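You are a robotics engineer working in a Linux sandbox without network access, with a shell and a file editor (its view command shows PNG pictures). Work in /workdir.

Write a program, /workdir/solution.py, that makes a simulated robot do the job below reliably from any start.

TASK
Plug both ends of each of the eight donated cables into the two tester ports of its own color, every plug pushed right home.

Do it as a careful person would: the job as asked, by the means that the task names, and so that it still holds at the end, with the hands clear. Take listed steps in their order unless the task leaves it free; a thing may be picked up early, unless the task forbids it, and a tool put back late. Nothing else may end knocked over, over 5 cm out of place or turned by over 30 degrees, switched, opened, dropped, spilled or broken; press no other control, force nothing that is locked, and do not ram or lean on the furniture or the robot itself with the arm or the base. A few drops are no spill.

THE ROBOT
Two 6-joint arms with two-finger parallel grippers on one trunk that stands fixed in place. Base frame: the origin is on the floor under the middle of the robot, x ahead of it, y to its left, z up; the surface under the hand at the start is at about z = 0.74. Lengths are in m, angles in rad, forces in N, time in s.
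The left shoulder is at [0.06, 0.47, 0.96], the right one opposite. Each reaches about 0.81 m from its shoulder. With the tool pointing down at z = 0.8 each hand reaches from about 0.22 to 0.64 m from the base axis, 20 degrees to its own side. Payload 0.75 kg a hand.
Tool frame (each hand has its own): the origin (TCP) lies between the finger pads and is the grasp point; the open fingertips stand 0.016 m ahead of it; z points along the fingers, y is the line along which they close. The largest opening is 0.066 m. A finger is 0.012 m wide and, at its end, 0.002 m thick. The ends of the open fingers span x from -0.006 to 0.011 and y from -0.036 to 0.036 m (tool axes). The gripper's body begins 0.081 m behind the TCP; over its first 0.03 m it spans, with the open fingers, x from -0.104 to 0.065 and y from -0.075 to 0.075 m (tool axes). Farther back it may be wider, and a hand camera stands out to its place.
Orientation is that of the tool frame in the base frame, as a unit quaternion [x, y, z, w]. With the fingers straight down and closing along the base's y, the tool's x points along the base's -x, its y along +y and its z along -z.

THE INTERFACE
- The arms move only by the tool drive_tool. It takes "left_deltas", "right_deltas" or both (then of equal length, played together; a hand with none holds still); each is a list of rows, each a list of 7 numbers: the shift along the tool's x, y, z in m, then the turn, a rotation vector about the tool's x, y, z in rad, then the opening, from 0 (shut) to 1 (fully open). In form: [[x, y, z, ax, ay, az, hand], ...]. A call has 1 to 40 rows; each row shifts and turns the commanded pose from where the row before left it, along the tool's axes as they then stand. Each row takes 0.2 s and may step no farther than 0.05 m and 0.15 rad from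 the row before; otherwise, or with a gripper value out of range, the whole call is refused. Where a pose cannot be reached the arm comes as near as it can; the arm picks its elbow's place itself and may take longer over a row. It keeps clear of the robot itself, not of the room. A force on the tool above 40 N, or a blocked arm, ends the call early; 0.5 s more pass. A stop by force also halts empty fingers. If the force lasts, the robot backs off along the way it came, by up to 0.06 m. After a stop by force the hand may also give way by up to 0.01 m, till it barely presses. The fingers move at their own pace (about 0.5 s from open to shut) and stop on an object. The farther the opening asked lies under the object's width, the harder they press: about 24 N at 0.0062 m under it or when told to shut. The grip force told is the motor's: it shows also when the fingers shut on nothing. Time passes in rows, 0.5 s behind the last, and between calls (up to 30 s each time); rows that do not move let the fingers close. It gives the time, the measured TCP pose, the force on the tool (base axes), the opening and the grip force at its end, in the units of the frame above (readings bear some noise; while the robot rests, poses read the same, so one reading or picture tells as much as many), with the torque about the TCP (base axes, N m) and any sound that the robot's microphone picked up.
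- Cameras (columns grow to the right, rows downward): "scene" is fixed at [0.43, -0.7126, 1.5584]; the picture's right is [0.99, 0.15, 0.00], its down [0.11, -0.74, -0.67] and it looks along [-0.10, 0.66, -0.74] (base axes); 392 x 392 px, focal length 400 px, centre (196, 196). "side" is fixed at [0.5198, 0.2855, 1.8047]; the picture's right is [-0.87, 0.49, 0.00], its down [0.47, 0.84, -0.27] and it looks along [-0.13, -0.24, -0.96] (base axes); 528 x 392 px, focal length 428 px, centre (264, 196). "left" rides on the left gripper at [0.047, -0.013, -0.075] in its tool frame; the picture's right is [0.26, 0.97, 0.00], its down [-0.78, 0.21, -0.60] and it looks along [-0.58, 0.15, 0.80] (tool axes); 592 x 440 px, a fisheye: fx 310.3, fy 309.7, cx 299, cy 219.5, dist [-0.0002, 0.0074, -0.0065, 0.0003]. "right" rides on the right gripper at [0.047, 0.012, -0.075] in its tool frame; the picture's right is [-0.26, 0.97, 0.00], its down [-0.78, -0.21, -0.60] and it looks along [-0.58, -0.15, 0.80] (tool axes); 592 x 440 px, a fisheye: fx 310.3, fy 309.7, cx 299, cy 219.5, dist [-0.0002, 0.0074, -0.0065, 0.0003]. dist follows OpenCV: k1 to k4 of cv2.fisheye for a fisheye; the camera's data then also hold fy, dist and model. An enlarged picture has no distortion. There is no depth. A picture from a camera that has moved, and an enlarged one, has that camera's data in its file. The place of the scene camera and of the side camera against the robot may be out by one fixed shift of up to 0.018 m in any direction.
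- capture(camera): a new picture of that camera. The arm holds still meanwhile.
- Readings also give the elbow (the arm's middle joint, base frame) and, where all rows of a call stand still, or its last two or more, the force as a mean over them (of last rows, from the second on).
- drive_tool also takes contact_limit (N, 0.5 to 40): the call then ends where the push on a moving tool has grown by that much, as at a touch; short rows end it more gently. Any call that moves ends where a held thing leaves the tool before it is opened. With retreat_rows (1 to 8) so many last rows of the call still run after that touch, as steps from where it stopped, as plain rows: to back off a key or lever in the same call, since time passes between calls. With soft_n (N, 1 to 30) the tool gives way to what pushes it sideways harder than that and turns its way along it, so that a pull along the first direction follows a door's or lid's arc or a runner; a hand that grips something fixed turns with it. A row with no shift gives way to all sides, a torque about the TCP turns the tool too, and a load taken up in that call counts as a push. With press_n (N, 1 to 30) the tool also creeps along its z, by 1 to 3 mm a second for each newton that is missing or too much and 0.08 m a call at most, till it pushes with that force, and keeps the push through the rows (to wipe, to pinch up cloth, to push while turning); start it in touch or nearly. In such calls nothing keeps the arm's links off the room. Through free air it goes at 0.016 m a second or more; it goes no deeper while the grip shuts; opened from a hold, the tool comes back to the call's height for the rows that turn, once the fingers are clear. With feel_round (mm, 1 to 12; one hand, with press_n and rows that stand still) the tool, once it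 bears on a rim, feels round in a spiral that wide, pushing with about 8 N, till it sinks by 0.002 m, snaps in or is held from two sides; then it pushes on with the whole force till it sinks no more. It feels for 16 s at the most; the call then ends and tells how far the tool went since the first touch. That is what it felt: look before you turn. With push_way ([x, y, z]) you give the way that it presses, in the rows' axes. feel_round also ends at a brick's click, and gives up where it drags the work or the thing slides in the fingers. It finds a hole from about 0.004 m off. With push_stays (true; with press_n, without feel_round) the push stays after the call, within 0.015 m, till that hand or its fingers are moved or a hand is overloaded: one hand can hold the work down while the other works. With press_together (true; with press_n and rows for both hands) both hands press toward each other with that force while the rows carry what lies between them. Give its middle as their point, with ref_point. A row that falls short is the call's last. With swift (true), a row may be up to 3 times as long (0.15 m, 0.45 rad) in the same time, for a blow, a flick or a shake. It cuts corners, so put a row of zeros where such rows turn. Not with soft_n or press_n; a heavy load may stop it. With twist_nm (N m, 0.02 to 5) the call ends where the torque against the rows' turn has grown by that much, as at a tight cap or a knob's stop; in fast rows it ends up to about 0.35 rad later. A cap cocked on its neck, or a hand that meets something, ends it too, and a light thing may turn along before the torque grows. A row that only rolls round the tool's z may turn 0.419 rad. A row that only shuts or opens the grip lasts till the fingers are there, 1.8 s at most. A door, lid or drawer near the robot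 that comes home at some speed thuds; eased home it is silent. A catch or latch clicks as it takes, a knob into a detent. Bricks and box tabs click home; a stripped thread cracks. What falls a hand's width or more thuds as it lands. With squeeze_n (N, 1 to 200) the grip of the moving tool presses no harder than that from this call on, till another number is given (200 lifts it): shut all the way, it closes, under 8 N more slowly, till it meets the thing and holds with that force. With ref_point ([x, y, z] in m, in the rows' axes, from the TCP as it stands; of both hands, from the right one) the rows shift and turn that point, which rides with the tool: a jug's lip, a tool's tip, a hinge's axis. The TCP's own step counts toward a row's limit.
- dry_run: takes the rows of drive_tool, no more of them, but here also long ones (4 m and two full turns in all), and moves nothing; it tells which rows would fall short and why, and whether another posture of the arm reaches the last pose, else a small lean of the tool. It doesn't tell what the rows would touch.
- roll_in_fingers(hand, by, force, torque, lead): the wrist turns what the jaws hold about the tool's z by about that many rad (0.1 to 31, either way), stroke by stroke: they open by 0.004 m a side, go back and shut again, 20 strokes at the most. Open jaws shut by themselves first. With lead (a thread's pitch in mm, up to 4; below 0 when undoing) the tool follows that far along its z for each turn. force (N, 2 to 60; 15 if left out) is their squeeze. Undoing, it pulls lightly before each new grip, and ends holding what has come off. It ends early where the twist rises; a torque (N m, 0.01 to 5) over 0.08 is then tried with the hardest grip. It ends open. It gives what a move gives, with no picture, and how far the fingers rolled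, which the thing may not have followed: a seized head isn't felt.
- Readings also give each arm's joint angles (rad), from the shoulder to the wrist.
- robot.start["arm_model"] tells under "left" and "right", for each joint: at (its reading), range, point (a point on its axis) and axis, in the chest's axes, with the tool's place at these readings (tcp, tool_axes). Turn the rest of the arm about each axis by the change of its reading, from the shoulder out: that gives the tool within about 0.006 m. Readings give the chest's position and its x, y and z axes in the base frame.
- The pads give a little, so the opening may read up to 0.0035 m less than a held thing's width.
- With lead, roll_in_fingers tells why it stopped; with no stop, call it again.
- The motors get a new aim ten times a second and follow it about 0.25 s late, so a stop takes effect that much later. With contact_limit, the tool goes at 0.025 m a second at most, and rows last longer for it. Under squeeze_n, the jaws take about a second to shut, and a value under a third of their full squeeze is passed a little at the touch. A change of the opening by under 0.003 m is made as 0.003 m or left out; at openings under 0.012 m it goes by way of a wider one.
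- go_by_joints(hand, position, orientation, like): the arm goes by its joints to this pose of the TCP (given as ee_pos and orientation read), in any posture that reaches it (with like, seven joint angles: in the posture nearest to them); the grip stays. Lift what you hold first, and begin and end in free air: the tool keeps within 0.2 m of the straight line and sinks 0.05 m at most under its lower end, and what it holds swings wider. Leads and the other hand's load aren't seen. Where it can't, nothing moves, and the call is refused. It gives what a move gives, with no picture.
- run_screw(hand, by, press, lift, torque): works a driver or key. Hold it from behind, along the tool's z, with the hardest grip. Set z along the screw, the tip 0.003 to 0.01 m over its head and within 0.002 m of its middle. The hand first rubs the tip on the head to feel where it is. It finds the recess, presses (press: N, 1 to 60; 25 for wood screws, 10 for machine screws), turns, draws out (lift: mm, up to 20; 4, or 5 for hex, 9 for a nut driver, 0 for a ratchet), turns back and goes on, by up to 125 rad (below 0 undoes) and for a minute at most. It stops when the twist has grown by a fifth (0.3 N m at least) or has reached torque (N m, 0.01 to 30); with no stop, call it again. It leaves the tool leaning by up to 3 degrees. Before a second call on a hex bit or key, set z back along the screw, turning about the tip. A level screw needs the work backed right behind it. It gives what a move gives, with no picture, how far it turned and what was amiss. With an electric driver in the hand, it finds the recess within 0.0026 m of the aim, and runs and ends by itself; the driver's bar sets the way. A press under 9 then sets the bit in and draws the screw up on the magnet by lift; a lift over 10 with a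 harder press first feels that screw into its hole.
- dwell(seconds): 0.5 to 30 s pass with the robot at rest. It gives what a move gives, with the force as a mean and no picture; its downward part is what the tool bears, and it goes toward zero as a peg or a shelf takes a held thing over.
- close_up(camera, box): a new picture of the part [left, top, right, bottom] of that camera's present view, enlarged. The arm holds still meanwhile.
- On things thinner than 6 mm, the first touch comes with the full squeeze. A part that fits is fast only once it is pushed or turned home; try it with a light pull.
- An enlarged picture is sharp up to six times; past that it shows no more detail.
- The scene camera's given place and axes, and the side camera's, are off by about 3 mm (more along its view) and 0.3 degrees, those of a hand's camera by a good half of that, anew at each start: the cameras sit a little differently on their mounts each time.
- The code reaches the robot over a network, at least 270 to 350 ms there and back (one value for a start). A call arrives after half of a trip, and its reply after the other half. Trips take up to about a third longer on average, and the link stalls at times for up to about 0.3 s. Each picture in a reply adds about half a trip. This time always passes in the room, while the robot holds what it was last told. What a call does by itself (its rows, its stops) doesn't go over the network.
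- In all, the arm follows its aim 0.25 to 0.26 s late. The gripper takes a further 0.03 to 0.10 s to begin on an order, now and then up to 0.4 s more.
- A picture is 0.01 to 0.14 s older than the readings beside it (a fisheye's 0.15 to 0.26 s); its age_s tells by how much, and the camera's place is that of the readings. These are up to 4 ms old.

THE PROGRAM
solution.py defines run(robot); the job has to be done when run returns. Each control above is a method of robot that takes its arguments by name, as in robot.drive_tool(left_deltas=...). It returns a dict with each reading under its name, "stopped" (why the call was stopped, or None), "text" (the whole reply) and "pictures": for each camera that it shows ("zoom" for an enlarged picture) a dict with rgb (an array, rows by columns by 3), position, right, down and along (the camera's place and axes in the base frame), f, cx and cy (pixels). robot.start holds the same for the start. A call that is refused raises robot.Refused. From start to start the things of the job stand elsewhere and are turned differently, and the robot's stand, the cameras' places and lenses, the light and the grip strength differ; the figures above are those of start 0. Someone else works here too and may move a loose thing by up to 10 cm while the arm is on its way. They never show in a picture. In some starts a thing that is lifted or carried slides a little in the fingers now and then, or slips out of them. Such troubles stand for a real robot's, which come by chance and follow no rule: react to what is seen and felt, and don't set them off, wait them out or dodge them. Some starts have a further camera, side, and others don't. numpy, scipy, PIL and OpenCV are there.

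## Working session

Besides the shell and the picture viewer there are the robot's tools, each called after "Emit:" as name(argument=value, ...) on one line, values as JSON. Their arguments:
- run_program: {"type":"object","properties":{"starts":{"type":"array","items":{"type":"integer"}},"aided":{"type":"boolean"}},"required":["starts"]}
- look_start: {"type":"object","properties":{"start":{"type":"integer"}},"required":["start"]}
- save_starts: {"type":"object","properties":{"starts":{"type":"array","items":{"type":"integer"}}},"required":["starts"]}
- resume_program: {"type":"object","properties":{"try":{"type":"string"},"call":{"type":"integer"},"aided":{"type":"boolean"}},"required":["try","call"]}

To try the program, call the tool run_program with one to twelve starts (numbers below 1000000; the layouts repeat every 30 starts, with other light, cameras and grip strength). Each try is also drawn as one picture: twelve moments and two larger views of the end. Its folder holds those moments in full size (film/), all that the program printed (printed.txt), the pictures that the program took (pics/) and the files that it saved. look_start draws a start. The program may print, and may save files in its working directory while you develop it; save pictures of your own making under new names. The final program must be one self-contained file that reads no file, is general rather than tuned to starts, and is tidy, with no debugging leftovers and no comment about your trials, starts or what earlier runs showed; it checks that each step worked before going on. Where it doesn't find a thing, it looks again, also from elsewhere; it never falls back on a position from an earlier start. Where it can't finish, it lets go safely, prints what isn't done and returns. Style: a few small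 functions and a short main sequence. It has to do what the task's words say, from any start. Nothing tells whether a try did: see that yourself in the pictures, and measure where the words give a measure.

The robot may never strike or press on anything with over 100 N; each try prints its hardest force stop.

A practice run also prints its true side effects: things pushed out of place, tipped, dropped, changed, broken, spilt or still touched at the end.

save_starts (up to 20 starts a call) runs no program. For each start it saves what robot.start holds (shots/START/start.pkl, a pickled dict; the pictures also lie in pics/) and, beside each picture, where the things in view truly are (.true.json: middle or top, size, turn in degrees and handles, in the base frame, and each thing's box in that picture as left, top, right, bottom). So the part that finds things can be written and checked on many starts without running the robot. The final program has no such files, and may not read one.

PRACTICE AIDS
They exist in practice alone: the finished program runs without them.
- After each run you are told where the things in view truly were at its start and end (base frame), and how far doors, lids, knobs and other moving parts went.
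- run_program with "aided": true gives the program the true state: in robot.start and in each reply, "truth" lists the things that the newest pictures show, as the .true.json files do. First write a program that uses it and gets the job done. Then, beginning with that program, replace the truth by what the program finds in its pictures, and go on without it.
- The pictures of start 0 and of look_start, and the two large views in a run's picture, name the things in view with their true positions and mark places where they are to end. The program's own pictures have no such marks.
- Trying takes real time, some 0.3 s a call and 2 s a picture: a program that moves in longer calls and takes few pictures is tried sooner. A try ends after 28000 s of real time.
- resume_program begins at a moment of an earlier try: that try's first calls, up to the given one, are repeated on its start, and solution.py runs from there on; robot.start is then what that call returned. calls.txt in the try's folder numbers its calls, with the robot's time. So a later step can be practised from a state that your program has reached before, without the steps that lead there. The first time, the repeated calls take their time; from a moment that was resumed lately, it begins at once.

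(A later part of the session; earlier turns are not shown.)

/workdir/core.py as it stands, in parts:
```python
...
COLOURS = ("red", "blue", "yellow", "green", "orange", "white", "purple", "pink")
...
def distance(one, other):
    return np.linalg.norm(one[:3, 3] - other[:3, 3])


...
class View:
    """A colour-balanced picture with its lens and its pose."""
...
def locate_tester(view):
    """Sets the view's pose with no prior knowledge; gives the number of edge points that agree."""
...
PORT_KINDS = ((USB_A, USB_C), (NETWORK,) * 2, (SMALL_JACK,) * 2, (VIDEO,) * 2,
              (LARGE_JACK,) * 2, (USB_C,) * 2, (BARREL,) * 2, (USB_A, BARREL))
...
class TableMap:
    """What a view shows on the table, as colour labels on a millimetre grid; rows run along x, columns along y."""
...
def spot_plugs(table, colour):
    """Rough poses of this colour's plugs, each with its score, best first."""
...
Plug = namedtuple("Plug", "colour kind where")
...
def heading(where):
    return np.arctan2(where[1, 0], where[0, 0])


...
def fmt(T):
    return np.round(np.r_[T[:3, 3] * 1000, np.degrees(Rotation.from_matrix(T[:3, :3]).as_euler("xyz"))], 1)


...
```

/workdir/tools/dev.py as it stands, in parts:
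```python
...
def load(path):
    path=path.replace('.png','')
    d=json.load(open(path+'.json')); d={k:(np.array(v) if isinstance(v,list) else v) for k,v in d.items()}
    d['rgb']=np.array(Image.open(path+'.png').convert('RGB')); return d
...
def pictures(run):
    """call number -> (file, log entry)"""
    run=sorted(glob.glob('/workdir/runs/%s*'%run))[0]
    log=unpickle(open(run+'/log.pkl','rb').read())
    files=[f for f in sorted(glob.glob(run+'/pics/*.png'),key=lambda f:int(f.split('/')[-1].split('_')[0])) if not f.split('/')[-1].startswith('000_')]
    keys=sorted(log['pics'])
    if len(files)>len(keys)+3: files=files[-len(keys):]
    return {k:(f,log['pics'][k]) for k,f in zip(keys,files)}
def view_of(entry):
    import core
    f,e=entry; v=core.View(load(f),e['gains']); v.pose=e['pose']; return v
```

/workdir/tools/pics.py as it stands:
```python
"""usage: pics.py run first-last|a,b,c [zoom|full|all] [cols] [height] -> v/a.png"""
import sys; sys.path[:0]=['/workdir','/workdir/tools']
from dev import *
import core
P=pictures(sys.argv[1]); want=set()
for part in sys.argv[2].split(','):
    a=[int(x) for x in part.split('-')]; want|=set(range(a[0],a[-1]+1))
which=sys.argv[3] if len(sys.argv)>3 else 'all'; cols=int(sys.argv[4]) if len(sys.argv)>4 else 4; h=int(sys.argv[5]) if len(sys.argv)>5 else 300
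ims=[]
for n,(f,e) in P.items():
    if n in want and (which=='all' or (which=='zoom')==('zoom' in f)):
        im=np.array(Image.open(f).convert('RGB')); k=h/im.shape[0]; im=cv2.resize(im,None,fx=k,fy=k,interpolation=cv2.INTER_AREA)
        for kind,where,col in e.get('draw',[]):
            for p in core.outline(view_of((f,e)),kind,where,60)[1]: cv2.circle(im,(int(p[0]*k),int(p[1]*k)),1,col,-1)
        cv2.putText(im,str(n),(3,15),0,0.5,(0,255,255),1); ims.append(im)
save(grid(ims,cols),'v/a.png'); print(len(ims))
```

View /workdir/v/a.png

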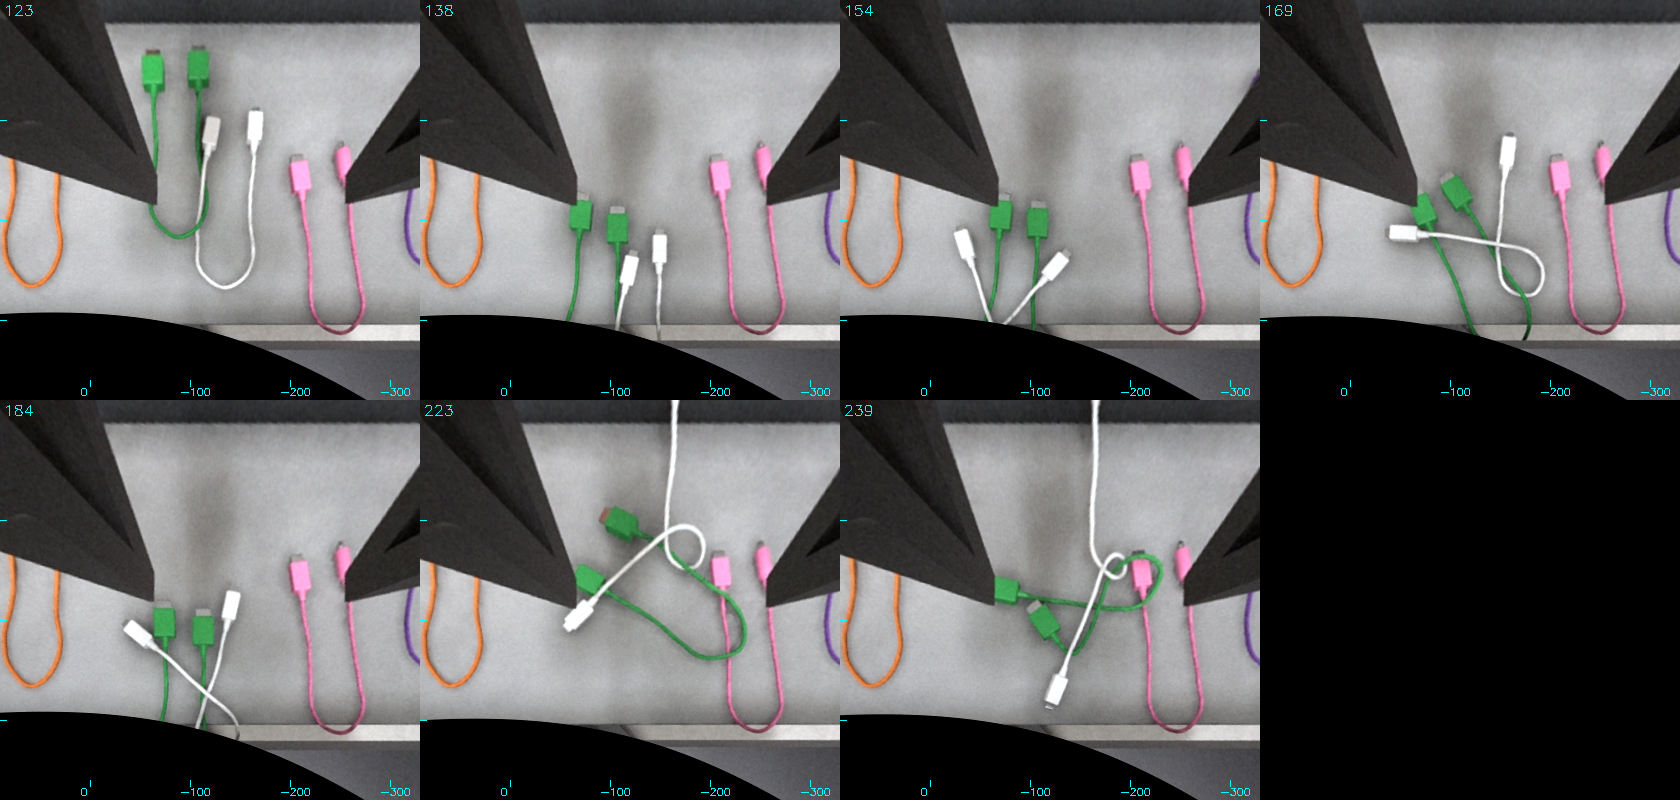

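View /workdir/v/over0.png

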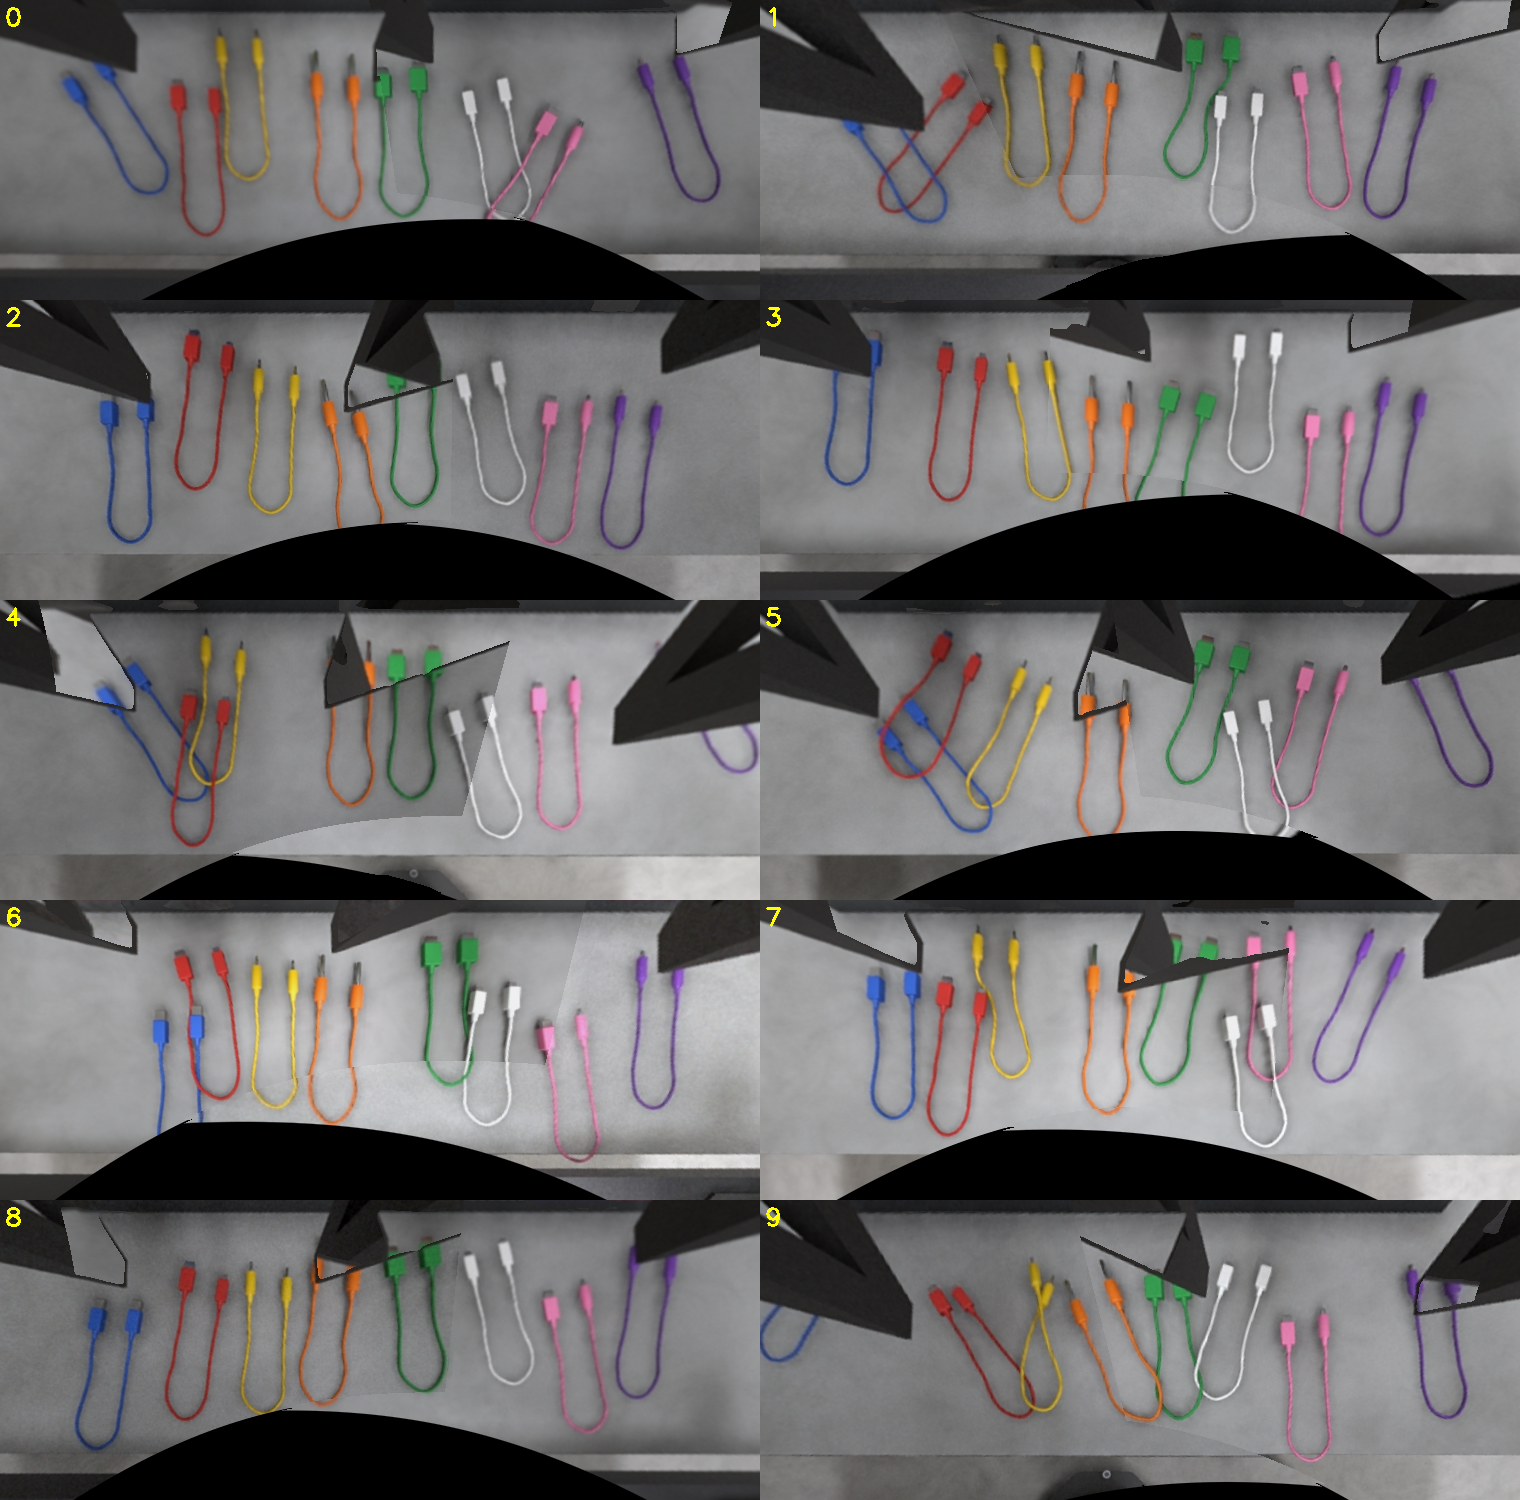

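```bash
cd /workdir && python3 - <<'EOF'
import json,glob
d=json.load(open(glob.glob('shots/6/pics/000_scene.true.json')[0]))
print(type(d), len(d)); print(json.dumps(d)[:1500])
EOF
```

```text
<class 'dict'> 2
{"time_s": 0.0, "things": [{"name": "red cable", "centre": [0.329, 0.136, 0.744], "corners": [[0.269, 0.146, 0.746], [0.267, 0.113, 0.743], [0.409, 0.122, 0.745], [0.402, 0.167, 0.746]], "top_z": 0.747, "box": [188, 118, 239, 135]}, {"name": "red plug", "centre": [0.423, 0.173, 0.745], "size": [0.017, 0.011, 0.047], "yaw": -74.0, "tilt": 90, "foot_top_z": [0.74, 0.751], "box": [239, 118, 255, 125]}, {"name": "red plug", "centre": [0.428, 0.128, 0.745], "size": [0.014, 0.01, 0.044], "yaw": -74.0, "tilt": 90, "foot_top_z": [0.74, 0.75], "box": [239, 130, 255, 136]}, {"name": "blue cable", "centre": [0.25, 0.178, 0.743], "corners": [[0.193, 0.196, 0.742], [0.192, 0.163, 0.742], [0.328, 0.156, 0.747], [0.322, 0.201, 0.747]], "top_z": 0.747, "box": [171, 105, 213, 122]}, {"name": "blue plug", "centre": [0.345, 0.201, 0.747], "size": [0.015, 0.014, 0.051], "yaw": -90.0, "tilt": 90, "foot_top_z": [0.74, 0.754], "box": [213, 107, 231, 115]}, {"name": "blue plug", "centre": [0.352, 0.156, 0.747], "size": [0.015, 0.014, 0.051], "yaw": -90.0, "tilt": 90, "foot_top_z": [0.74, 0.754], "box": [213, 118, 231, 126]}, {"name": "yellow cable", "centre": [0.314, 0.061, 0.743], "corners": [[0.26, 0.079, 0.742], [0.257, 0.045, 0.742], [0.384, 0.038, 0.746], [0.389, 0.083, 0.746]], "top_z": 0.746, "box": [180, 136, 230, 155]}, {"name": "yellow plug", "centre": [0.413, 0.083, 0.746], "size": [0.012, 0.012, 0.052], "yaw": -90.0, "tilt": 90, "foot_top_z": [0.74, 0.753], "box": [230, 141, 248, 146]}, 
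```

```bash
cd /workdir && cat tools/exp.py | head -40; python3 - <<'EOF'
import json,glob
d=json.load(open('shots/6/pics/000_scene.true.json'))
for t in d['things']:
    if 'cable' not in t['name'] and 'plug' not in t['name']: print(t)
EOF
```

```text
import sys; sys.path[:0]=['/workdir']
from core import *
import pickle
np.set_printoptions(precision=2,suppress=True,linewidth=170)
rad=np.radians
def mm(T):
    x=untwist(T); return np.r_[x[:3]*1000,np.degrees(x[3:])]
def err(A,B):
    return np.r_[(A[:3,3]-B[:3,3])*1000, np.degrees(Rotation.from_matrix(A[:3,:3]@B[:3,:3].T).as_rotvec())]
def lag(h): return (h.chain.solve(h.aim,h.angles)[0]-h.angles)
def yaw_of(T): return np.arctan2(T[1,0],T[0,0])
def pack(v):
    v=__import__('copy').copy(v); v.rgb=(np.clip(v.rgb,0,1)*255).astype(np.uint8); return v
def unpack(v):
    v.rgb=v.rgb.astype(np.float32)/255; return v
FLAT=[.005,.005,1e-4,1e-4,1e-4,.15]
def tour(h):
    sg=1 if h.side=='left' else -1; found={}
    for y,z,yaw,x in ((0.3,0.2,0,-0.25),(0.18,0.18,15,-0.25),(0.05,0.18,-10,-0.25),(0.1,0.1,10,-0.12),(0.3,0.1,-10,-0.12)):
        h.move(tool_pose([x,sg*y,z],rad(sg*yaw),rad(18))); v=h.look(); t=TableMap(v)
        for c in range(8):
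            for sc,w in spot_plugs(t,c):
                if sc>1.1 and not any(np.linalg.norm(w[:3,3]-o[:3,3])<0.015 for o in found.get(c,[])): found.setdefault(c,[]).append(w)
    return found
def grab(h,c,w,tilt=20,dx=-0.004,zt=0.0205):
    G=lambda w,up=0: tool_pose(np.r_[carry(w,[dx,0,0])[:2],zt+up],yaw_of(w),rad(tilt))
    h.opening=0.05
    h.move(shifted(h.pose,[0,0,0.12-h.pose[2,3]]),G(w,0.1),G(w,0.04)); v=h.look(); z=h.look_at(v,w[:3,3],0.034)
    fits=[]
    for k in set(PORT_KINDS[c]):
        w0=w.copy(); w0[2,3]=k.height/2
        f=fit_plug(z,c,k,w0,FLAT,(0.005,0.003,0.0015,0.001)); fits.append((f[1],k,f[0]))
    sh,k,w=max(fits,key=lambda f:f[0]); print('plug',COLOURS[c],k.name,[round(f[0],2) for f in fits],mm(w))
    h.opening=k.width+0.014
    h.arrive(G(w,0.008),np.array([0,0,-1.]),0.002,2); h.arrive(G(w),np.array([0,0,-1.]),0.001)
    h.grip(0.0,3); v=h.look(); z=h.look_at(v,w[:3,3],0.03)
    w2,sh=fit_plug(z,c,k,w,FLAT,(0.004,0.002,0.001,0.001))
    held=inverse(h.pose)@w2; print('gripped',h.width,h.reply[h.side+'_grasp_force'],'share',sh,'moved',mm(inverse(w)@w2),'held',mm(inverse(tool_pose([0,0,0],0,rad(tilt)).T.T)@np.eye(4))[:0],mm(tool_pose([0,0,0],0,rad(tilt))@held))
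    return k,held
def inhand(h,c,k,held,tag=''):
```

```bash
cd /workdir && cat > tools/t_order.py <<'EOF'
import sys; sys.path[:0]=['/workdir','/workdir/tools']
from dev import *
from core import *
import itertools, os
L={}
for s in range(30):
    things=[]
    for cam in ('scene','side','left','right'):
        f='shots/%d/pics/000_%s.true.json'%(s,cam)
        if os.path.exists(f): things+=json.load(open(f))['things']
    seen={}
    for t in things:
        if t['name'].endswith(' plug'): seen[(t['name'],tuple(t['centre']))]=t
    others={t['name']:t for t in things if 'plug' not in t['name'] and 'cable' not in t['name']}
    if s==0: print(others)
    L[s]=(list(seen.values()),others)
pickle.dump(L,open('v/layouts.pkl','wb'))
print([len(v[0]) for v in L.values()])
EOF
python3 tools/t_order.py
```

```text
{}
[10, 10, 10, 10, 10, 10, 10, 10, 10, 10, 10, 10, 10, 10, 10, 10, 10, 10, 10, 10, 10, 10, 10, 10, 10, 10, 10, 10, 10, 10]
```

```bash
cd /workdir && cat > tools/t_order.py <<'EOF'
import sys; sys.path[:0]=['/workdir','/workdir/tools']
from dev import *
from core import *
import os
L={}
for s in range(30):
    S=[]
    for cam,bonus in (('left',0),('right',0),('scene',-0.2),('side',-0.2)):
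        if not os.path.exists('shots/%d/pics/000_%s.png'%(s,cam)): continue
        v=View(load('shots/%d/pics/000_%s.png'%(s,cam)))
        if locate_tester(v)<10: continue
        t=TableMap(v)
        S+=[(sc+bonus,Plug(c,PORT_KINDS[c][0],w)) for c in range(8) for sc,w in spot_plugs(t,c) if w[0,3]>-0.2]
    plugs=[]
    for sc,p in sorted(S,key=lambda a:-a[0]):
        if sum(q.colour==p.colour for q in plugs)<2 and not any(q.colour==p.colour and distance(q.where,p.where)<0.02 for q in plugs): plugs.append(p)
    L[s]=[(p.colour,*p.where[:2,3],heading(p.where)) for p in sorted(plugs,key=lambda p:p.colour)]
    print(s,len(plugs),' '.join("%s%d/%d"%(COLOURS[c][:2],1000*x,1000*y) for c,x,y,h in L[s]),flush=True)
pickle.dump(L,open('v/layouts.pkl','wb'))
EOF
python3 tools/t_order.py
```

```text
0 16 re-106/251 re-109/206 bl-96/382 bl-79/335 ye-48/151 ye-47/196 gr-85/-49 gr-91/-4 or-96/32 or-92/77 wh-97/-156 wh-112/-113 pu-80/-331 pu-69/-375 pi-139/-208 pi-157/-243
1 16 re-128/199 re-93/232 bl-148/351 bl-113/323 ye-55/173 ye-57/128 gr-45/-115 gr-48/-69 or-103/33 or-91/77 wh-115/-149 wh-120/-103 pu-82/-317 pu-97/-360 pi-89/-200 pi-76/-244
2 15 re-56/188 re-45/232 bl-127/338 bl-125/287 ye-92/105 ye-85/150 gr-88/-22 or-139/24 or-126/64 wh-92/-105 wh-76/-149 pu-131/-344 pu-118/-300 pi-126/-213 pi-126/-258
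3 15 re-71/197 re-59/242 bl-50/329 ye-75/112 ye-75/159 gr-108/-38 gr-117/-83 or-122/58 or-129/14 wh-43/-125 wh-39/-171 pu-102/-305 pu-117/-348 pi-139/-261 pi-142/-215
4 16 re-125/194 re-119/241 bl-79/301 bl-105/337 ye-62/173 ye-46/216 gr-64/-67 gr-68/-22 or-73/12 or-77/60 wh-120/-136 wh-136/-93 pu-164/552 pu-71/-355 pi-100/-243 pi-109/-199
5 15 re-69/208 re-46/247 bl-126/279 bl-163/306 ye-84/149 ye-106/119 gr-57/-126 gr-52/-81 or-126/18 or-119/62 wh-124/-157 wh-137/-116 pu-164/552 pi-83/-207 pi-88/-252
6 16 re-63/199 re-68/244 bl-141/226 bl-147/272 ye-80/152 ye-87/107 gr-48/-108 gr-51/-64 or-105/28 or-95/73 wh-108/-167 wh-112/-121 pu-70/-327 pu-86/-370 pi-142/-251 pi-156/-207
7 16 re-103/242 re-117/197 bl-96/324 bl-94/276 ye-49/156 ye-42/200 gr-54/-86 gr-41/-52 or-82/58 or-92/14 wh-144/-113 wh-130/-159 pu-64/-321 pu-39/-283 pi-45/-143 pi-38/-188
8 16 re-97/194 re-83/240 bl-135/305 bl-132/352 ye-95/115 ye-87/160 gr-54/-62 gr-65/-20 or-72/77 or-84/33 wh-50/-156 wh-68/-114 pu-69/-362 pu-59/-316 pi-105/-257 pi-120/-214
9 14 re-112/249 re-109/221 ye-103/115 ye-147/129 gr-94/-19 gr-100/-54 or-99/32 or-125/76 wh-81/-155 wh-81/-107 pu-87/-340 pu-193/566 pi-150/-185 pi-142/-230
10 16 re-135/244 re-125/199 bl-67/320 bl-70/366 ye-41/165 ye-45/210 gr-57/-60 gr-70/-78 or-85/80 or-88/35 wh-123/-115 wh-127/-161 pu-80/-302 pu-175/515 pi-68/-253 pi-53/-210
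11 16 re-139/258 re-151/213 bl-41/316 bl-40/272 ye-72/114 ye-49/153 gr-53/-87 gr-68/-40 or-111/27 or-96/70 wh-132/-118 wh-137/-164 pu-103/-355 pu-104/-310 pi-54/-135 pi-43/-180
12 15 re-107/207 re-130/232 bl-88/335 ye-73/159 ye-77/115 gr-65/-72 gr-84/-29 or-72/21 or-62/66 wh-144/-140 wh-145/-93 pu-80/-298 pu-58/-260 pi-48/-174 pi-52/-130
13 16 re-75/205 re-70/249 bl-58/346 bl-124/356 ye-79/113 ye-73/158 gr-117/-75 gr-117/-29 or-61/20 or-70/65 wh-118/-118 wh-118/-164 pu-143/-237 pu-144/-281 pi-69/-217 pi-58/-261
14 16 re-120/247 re-143/209 bl-167/300 bl-149/345 ye-67/181 ye-47/222 gr-69/-63 gr-67/-20 or-83/75 or-93/31 wh-55/-115 wh-51/-157 pu-105/-316 pu-108/-271 pi-42/-215 pi-36/-261
15 15 re-143/186 re-153/142 bl-116/295 bl-113/345 ye-54/192 ye-44/147 gr-102/-77 gr-106/-32 or-88/34 wh-79/-115 wh-77/-161 pu-72/-330 pu-180/549 pi-82/-240 pi-83/-195
16 16 re-132/240 re-156/201 bl-147/290 bl-139/338 ye-90/120 ye-71/162 gr-72/-60 gr-76/-15 or-64/22 or-57/66 wh-71/-172 wh-77/-126 pu-145/-339 pu-160/-296 pi-139/-228 pi-165/-191
17 16 re-132/252 re-112/209 bl-72/348 bl-61/303 ye-134/156 ye-146/107 gr-62/-73 gr-68/-29 or-62/74 or-79/32 wh-99/-116 wh-72/-155 pu-73/-214 pu-52/-255 pi-149/-201 pi-141/-244
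18 15 re-130/244 re-119/200 bl-95/289 bl-109/331 ye-123/150 gr-93/-67 gr-104/-23 or-133/28 or-124/54 wh-100/-160 wh-108/-115 pu-94/-314 pu-80/-357 pi-45/-255 pi-43/-210
19 14 re-92/191 re-85/237 ye-106/108 ye-102/154 gr-67/-24 gr-47/-64 or-69/65 or-70/21 wh-117/-157 wh-119/-110 pu-182/-336 pu-169/-293 pi-102/-237 pi-117/-194
20 14 re-145/208 re-131/251 bl-158/339 bl-148/292 ye-109/165 ye-123/122 or-100/77 or-112/33 wh-130/-144 wh-141/-100 pu-142/-286 pu-149/-331 pi-64/-188 pi-61/-233
21 15 re-106/199 re-80/237 bl-95/372 bl-98/325 ye-65/131 ye-58/160 gr-93/-2 or-105/34 or-88/69 wh-89/-105 wh-68/-146 pu-95/-332 pu-162/549 pi-87/-239 pi-106/-198
22 16 re-138/215 re-140/262 bl-69/313 bl-63/268 ye-120/174 ye-121/129 gr-130/-68 gr-134/-18 or-83/76 or-86/32 wh-132/-107 wh-137/-155 pu-52/-267 pu-85/-301 pi-58/-194 pi-41/-152
23 16 re-100/205 re-83/248 bl-104/336 bl-91/381 ye-135/119 ye-117/160 gr-123/-50 gr-127/-7 or-63/24 or-64/69 wh-101/-164 wh-118/-118 pu-61/-289 pu-70/-333 pi-67/-201 pi-62/-244
24 16 re-130/223 re-149/182 bl-47/270 bl-51/319 ye-55/124 ye-43/168 gr-63/-14 gr-38/-54 or-88/27 or-89/72 wh-70/-118 wh-70/-167 pu-83/-334 pu-75/-379 pi-114/-252 pi-113/-207
25 16 re-84/251 re-94/205 bl-57/331 bl-83/375 ye-47/165 ye-45/121 gr-88/-20 gr-86/-65 or-81/32 or-71/77 wh-111/-158 wh-120/-111 pu-92/-313 pu-112/-354 pi-92/-261 pi-99/-216
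26 15 re-40/207 re-48/253 bl-64/338 ye-95/108 ye-89/153 gr-134/-16 gr-104/-52 or-68/75 or-79/32 wh-141/-179 wh-115/-118 pu-75/-335 pu-164/551 pi-129/-251 pi-139/-208
27 16 re-170/232 re-149/191 bl-132/295 bl-122/342 ye-71/194 ye-76/149 gr-49/-68 gr-59/-22 or-78/18 or-67/62 wh-131/-129 wh-141/-92 pu-69/-267 pu-73/-313 pi-38/-152 pi-47/-107
28 16 re-93/209 re-88/255 bl-68/335 bl-69/289 ye-117/161 ye-98/119 gr-61/-60 gr-68/-15 or-128/31 or-120/77 wh-43/-123 wh-43/-168 pu-45/-352 pu-35/-397 pi-107/-254 pi-120/-210
29 16 re-109/201 re-78/235 bl-121/292 bl-128/338 ye-75/150 ye-88/106 gr-45/-114 gr-44/-70 or-71/19 or-69/64 wh-138/-140 wh-144/-97 pu-66/-309 pu-80/-352 pi-64/-183 pi-49/-226
```

View /workdir/v/over1.png

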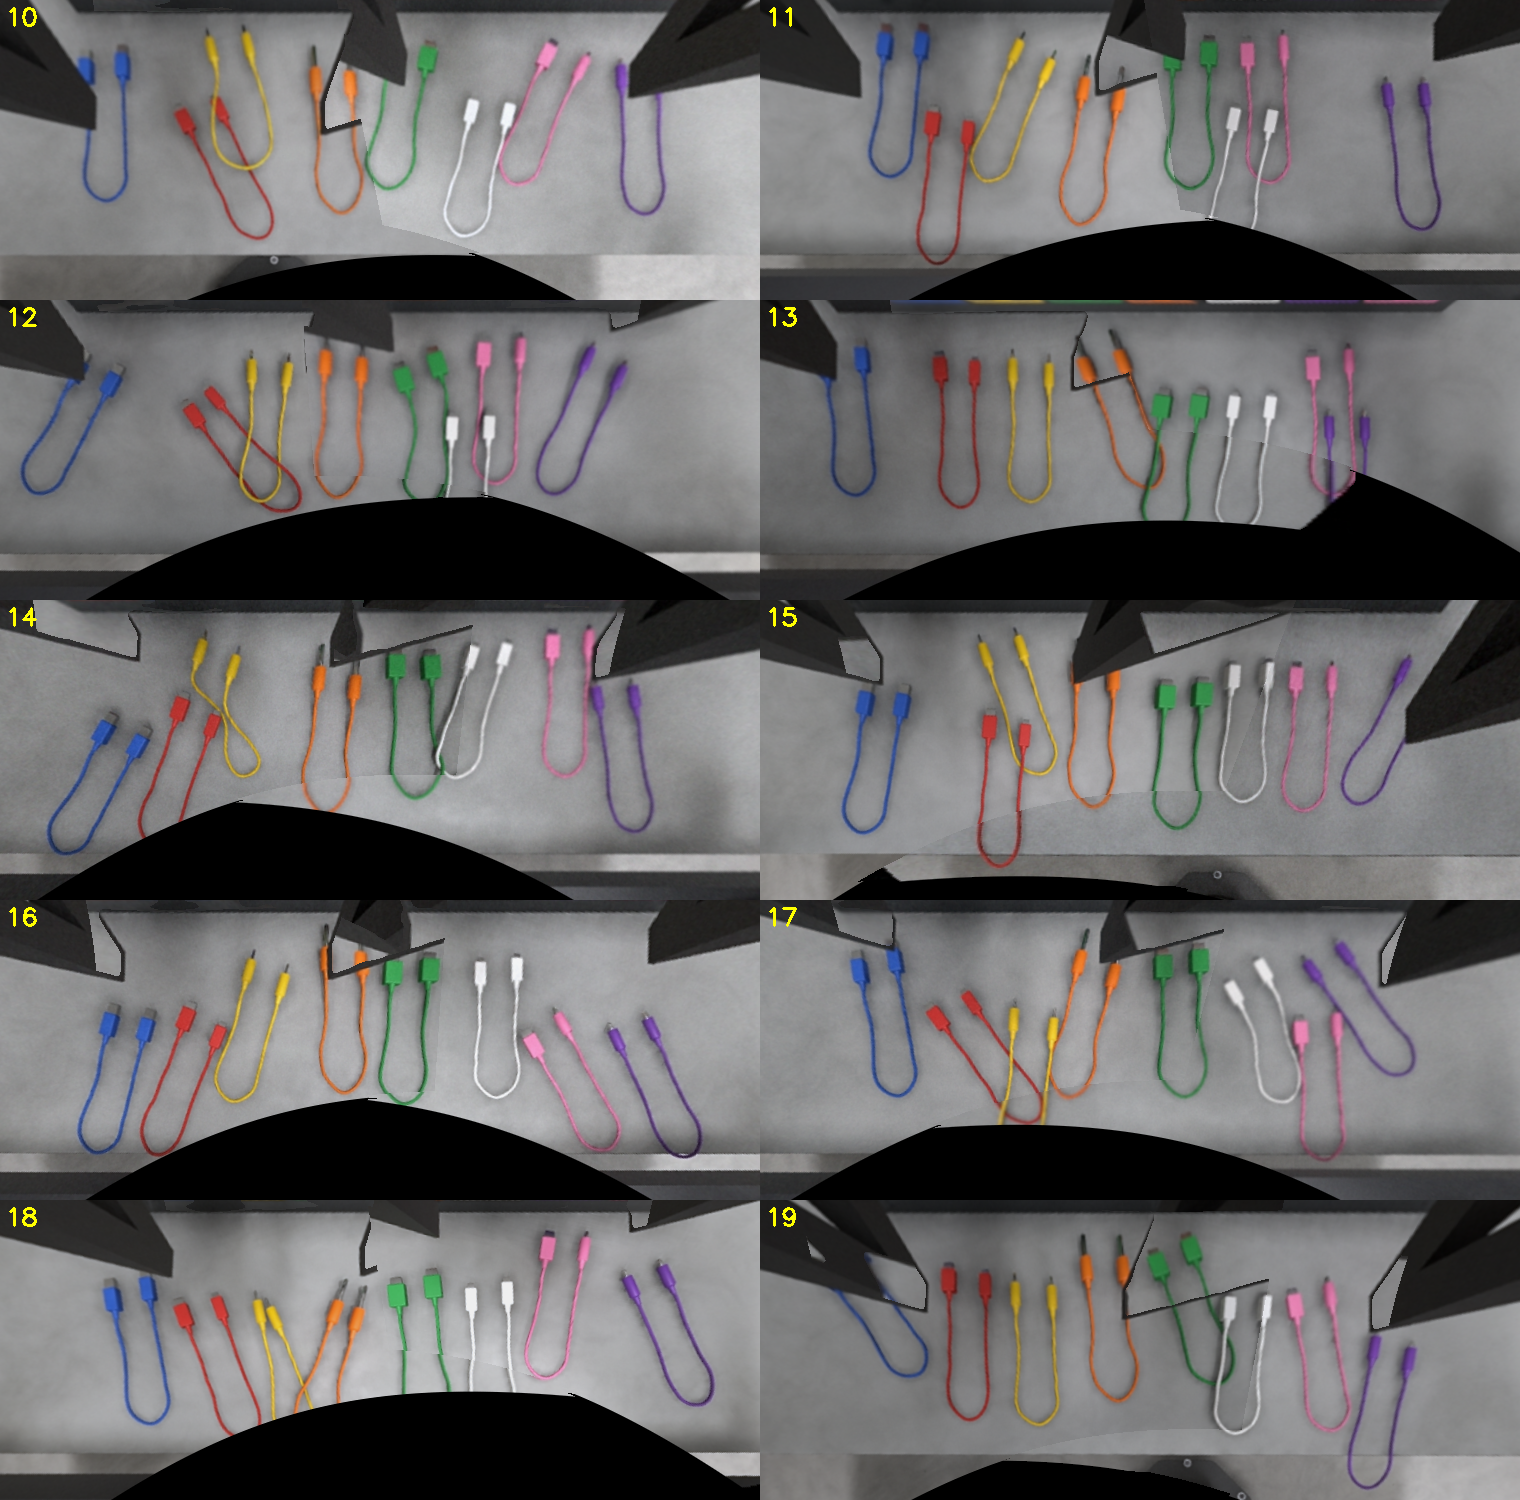

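View /workdir/v/over2.png

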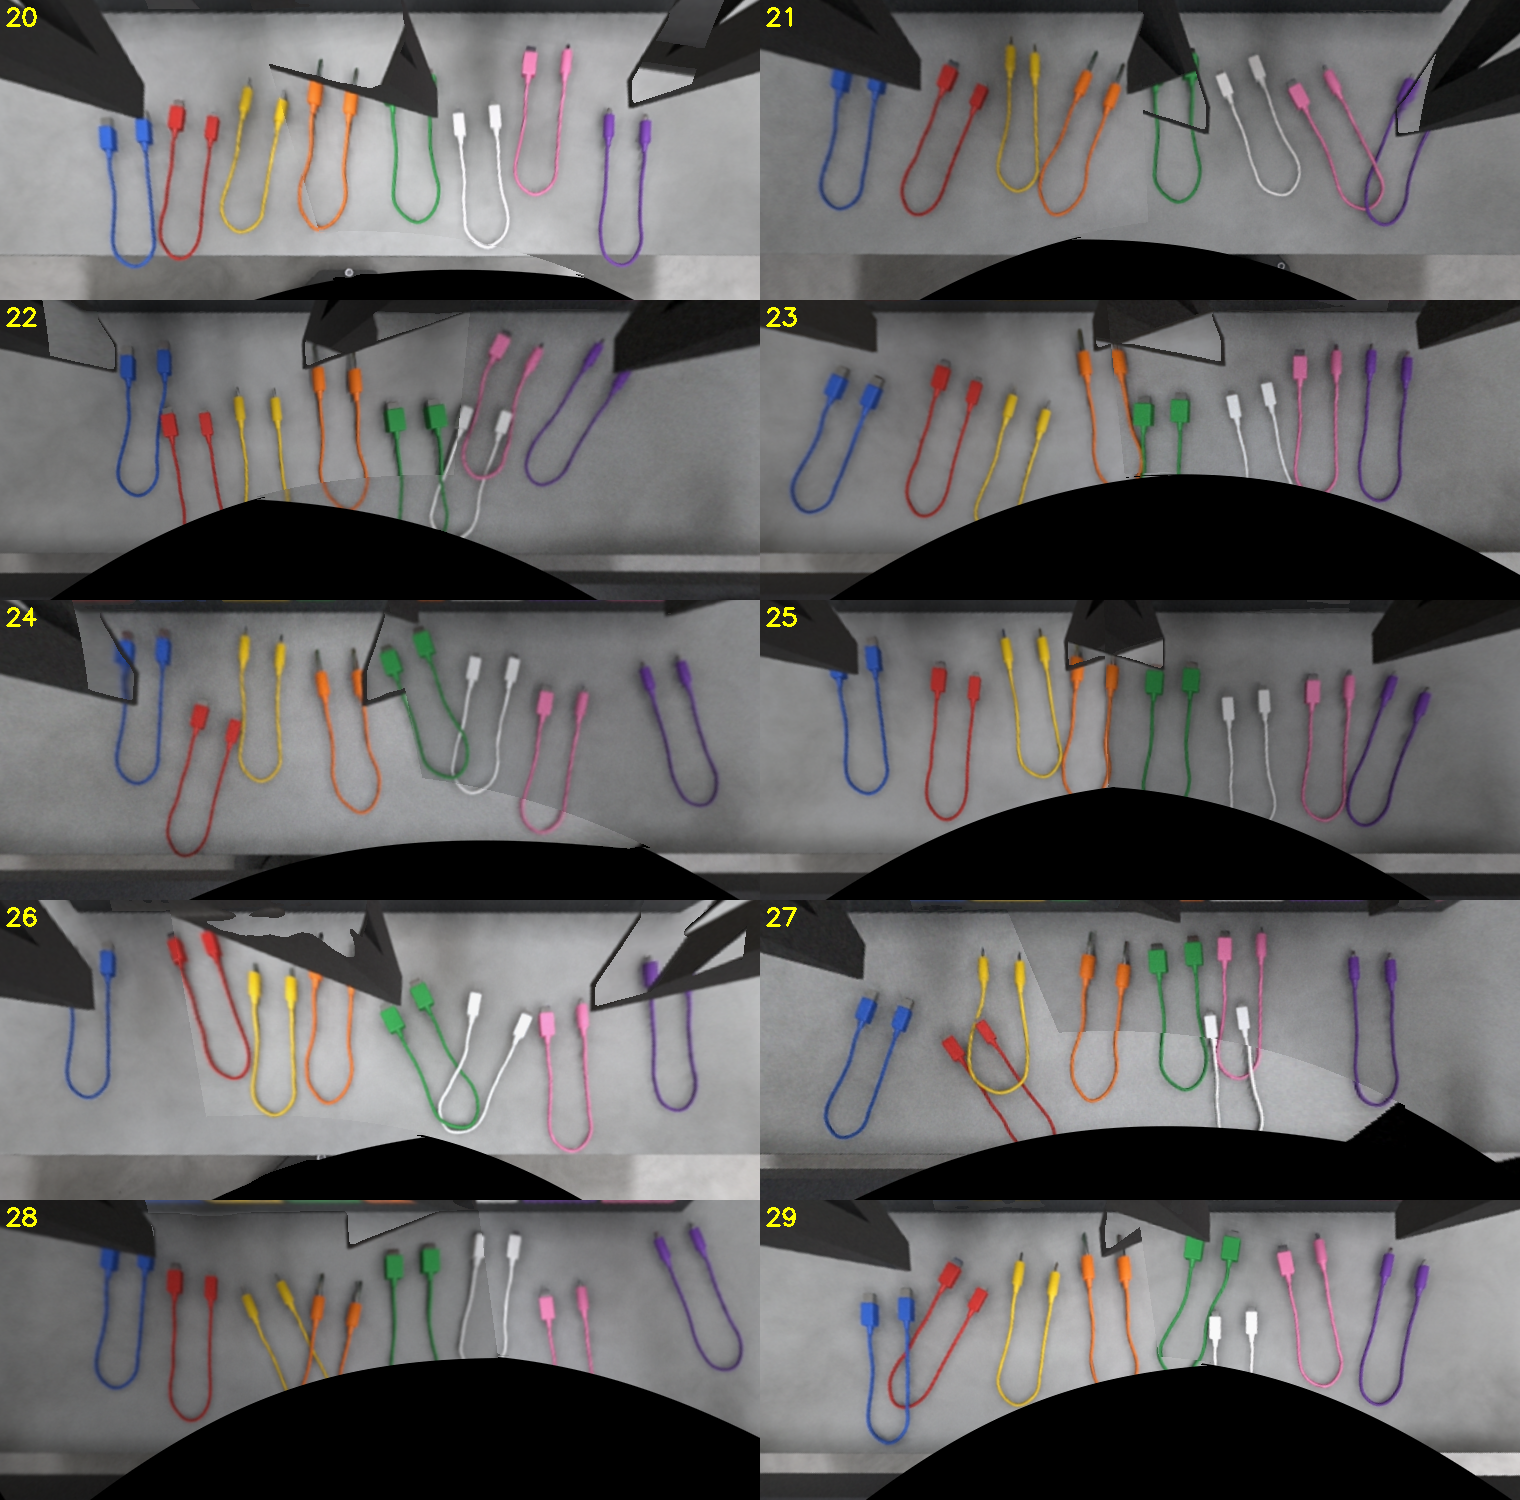

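```bash
cd /workdir && python3 tools/pics.py 026_start4 24-92 all 6 280; python3 - <<'EOF'
import sys; sys.path[:0]=['/workdir','/workdir/tools']
from dev import *
import core
from core import *
import inspect as I
src=I.getsource(core.spot_plugs).replace("0.75","0.4"); exec(src,core.__dict__)
P=pictures('026_start4')
for n in P:
    if 38<=n<=95 and P[n][1]['kind']=='look':
        t=TableMap(view_of(P[n])); print(n,[("%.2f"%s,fmt(w)[[0,1,5]]) for s,w in core.spot_plugs(t,1)])
EOF
```

```text
17
40 [('0.97', array([-194.5,  295. ,   -7.5]))]
42 [('0.96', array([-199.5,  294.5,  -15. ]))]
44 [('0.92', array([-192. ,  305.5,   97.5]))]
53 []
56 []
77 [('0.91', array([-175. ,  352. ,    7.5])), ('0.86', array([-200.5,  343.5, -150. ]))]
79 [('1.03', array([-185. ,  351.5,   22.5]))]
81 [('0.91', array([-171.5,  352. ,   30. ])), ('0.78', array([-200. ,  343.5, -150. ]))]
92 [('0.92', array([-191.5,  357. ,   22.5]))]
94 [('0.98', array([-198.5,  357. ,   22.5]))]
```

View /workdir/v/a.png

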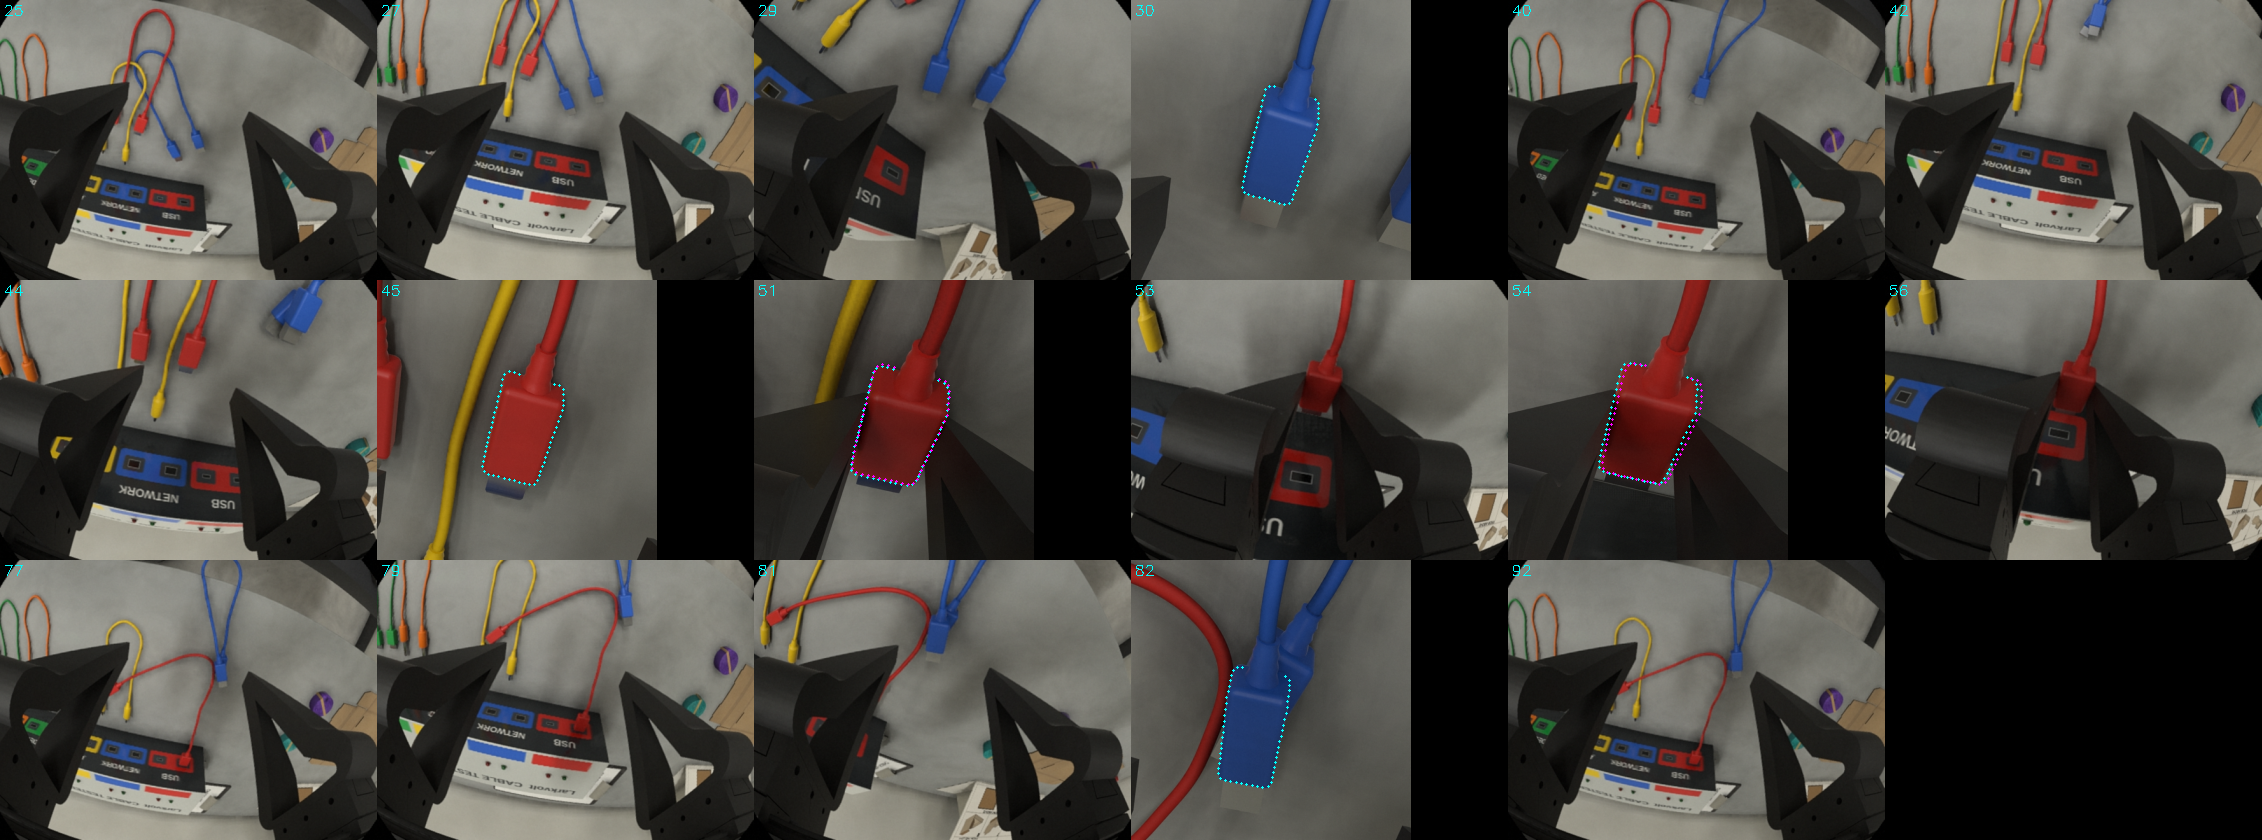

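```bash
cd /workdir && python3 - <<'EOF'
import sys; sys.path[:0]=['/workdir','/workdir/tools']
from dev import *
from core import *
for run in ('026_start6','026_start0','026_start3','026_start4','021_start1','021_start5'):
    P=pictures(run); out=[]
    for n in P:
        e=P[n][1]
        if e['kind']=='look' and abs(e['tool'][2,3]-0.19)<0.015 and e['tool'][1,3]<0.05 and len(out)<14:
            t=TableMap(view_of(P[n])); 
            o=["%.2f@%d,%d"%(s,*(1000*w[:2,3])) for s,w in spot_plugs(t,5) if abs(w[1,3]-e['tool'][1,3])<0.25]
            out.append(" %d: %s"%(n,' '.join(o)))
    print(run); print('\n'.join(out))
EOF
```

```text
026_start6
 14: 1.26@-105,-163 1.11@-110,-120
 16: 1.24@-104,-166 1.19@-108,-122
 18: 1.25@-105,-167 1.10@-111,-124
 123: 1.25@-105,-164 1.08@-109,-122 1.01@-313,-221 0.84@-314,-264
 125: 1.24@-108,-164 1.16@-111,-121
 138: 1.27@-227,-149 1.12@-312,-213 1.12@-247,-120 0.90@-313,-261
 140: 
 154: 1.21@-245,-125 1.21@-222,-33 1.06@-312,-210 0.76@-312,-247
 156: 
 169: 1.26@-131,-157 1.19@-212,-53 0.92@-313,-219
 171: 1.26@-132,-157
 184: 1.23@-183,-141 1.19@-212,-47 0.96@-313,-220 0.85@-312,-259
 186: 1.09@-183,-140
 223: 1.17@-199,-64 1.17@-312,-277 1.14@-312,-206
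026_start0
 14: 1.22@-111,-111 0.81@-115,-158
 16: 1.24@-94,-156 1.00@-116,-114
 128: 1.23@-95,-156 1.22@-111,-113
 130: 1.24@-96,-156 1.24@-112,-113
 163: 1.23@-60,-77 0.84@-312,-232
 165: 1.27@-60,-77
026_start3
 16: 1.27@-37,-170
 18: 0.97@-37,-126
 124: 1.25@-41,-125 1.23@-38,-171 1.04@-312,-265
 126: 1.19@-39,-170 1.17@-42,-124
 161: 1.26@-38,-124 1.11@-148,-158 1.07@-312,-270 0.97@-312,-250
 163: 1.08@-41,-125
026_start4
 14: 1.24@-137,-91 1.24@-118,-132
 16: 1.26@-119,-135 1.25@-136,-92
 18: 1.24@-136,-95 1.14@-119,-136
 132: 1.26@-119,-135 1.26@-136,-93
 134: 1.26@-137,-93 1.25@-120,-134
 169: 1.23@-123,-83
 171: 1.23@-124,-82
021_start1
 7: 
 14: 1.25@-113,-144 1.22@-116,-99
 16: 1.25@-113,-146 1.16@-118,-100
 18: 1.26@-114,-148 1.12@-117,-102
 342: 
 344: 1.26@-115,-146 1.19@-120,-100
 357: 
 359: 1.26@-116,-145 1.17@-119,-100
 372: 
 374: 1.26@-115,-145 1.17@-119,-100
 436: 
 438: 1.26@-115,-146 1.17@-119,-100
 476: 
 478: 1.26@-115,-146 1.14@-119,-100
021_start5
 14: 1.24@-122,-155 1.15@-137,-113
 16: 1.20@-122,-156 1.14@-138,-115
 18: 1.23@-122,-159 1.20@-137,-115
 413: 
 415: 1.26@-124,-156 1.13@-139,-114
 429: 
 431: 1.23@-123,-156 1.13@-139,-114
 485: 
 487: 1.25@-124,-158 1.14@-139,-114
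 739: 0.98@-123,-163
 741: 1.22@-124,-160 1.14@-139,-113
 754: 1.21@-122,-159
 756: 1.23@-124,-160 1.15@-139,-113
 821: 1.21@-122,-159
```

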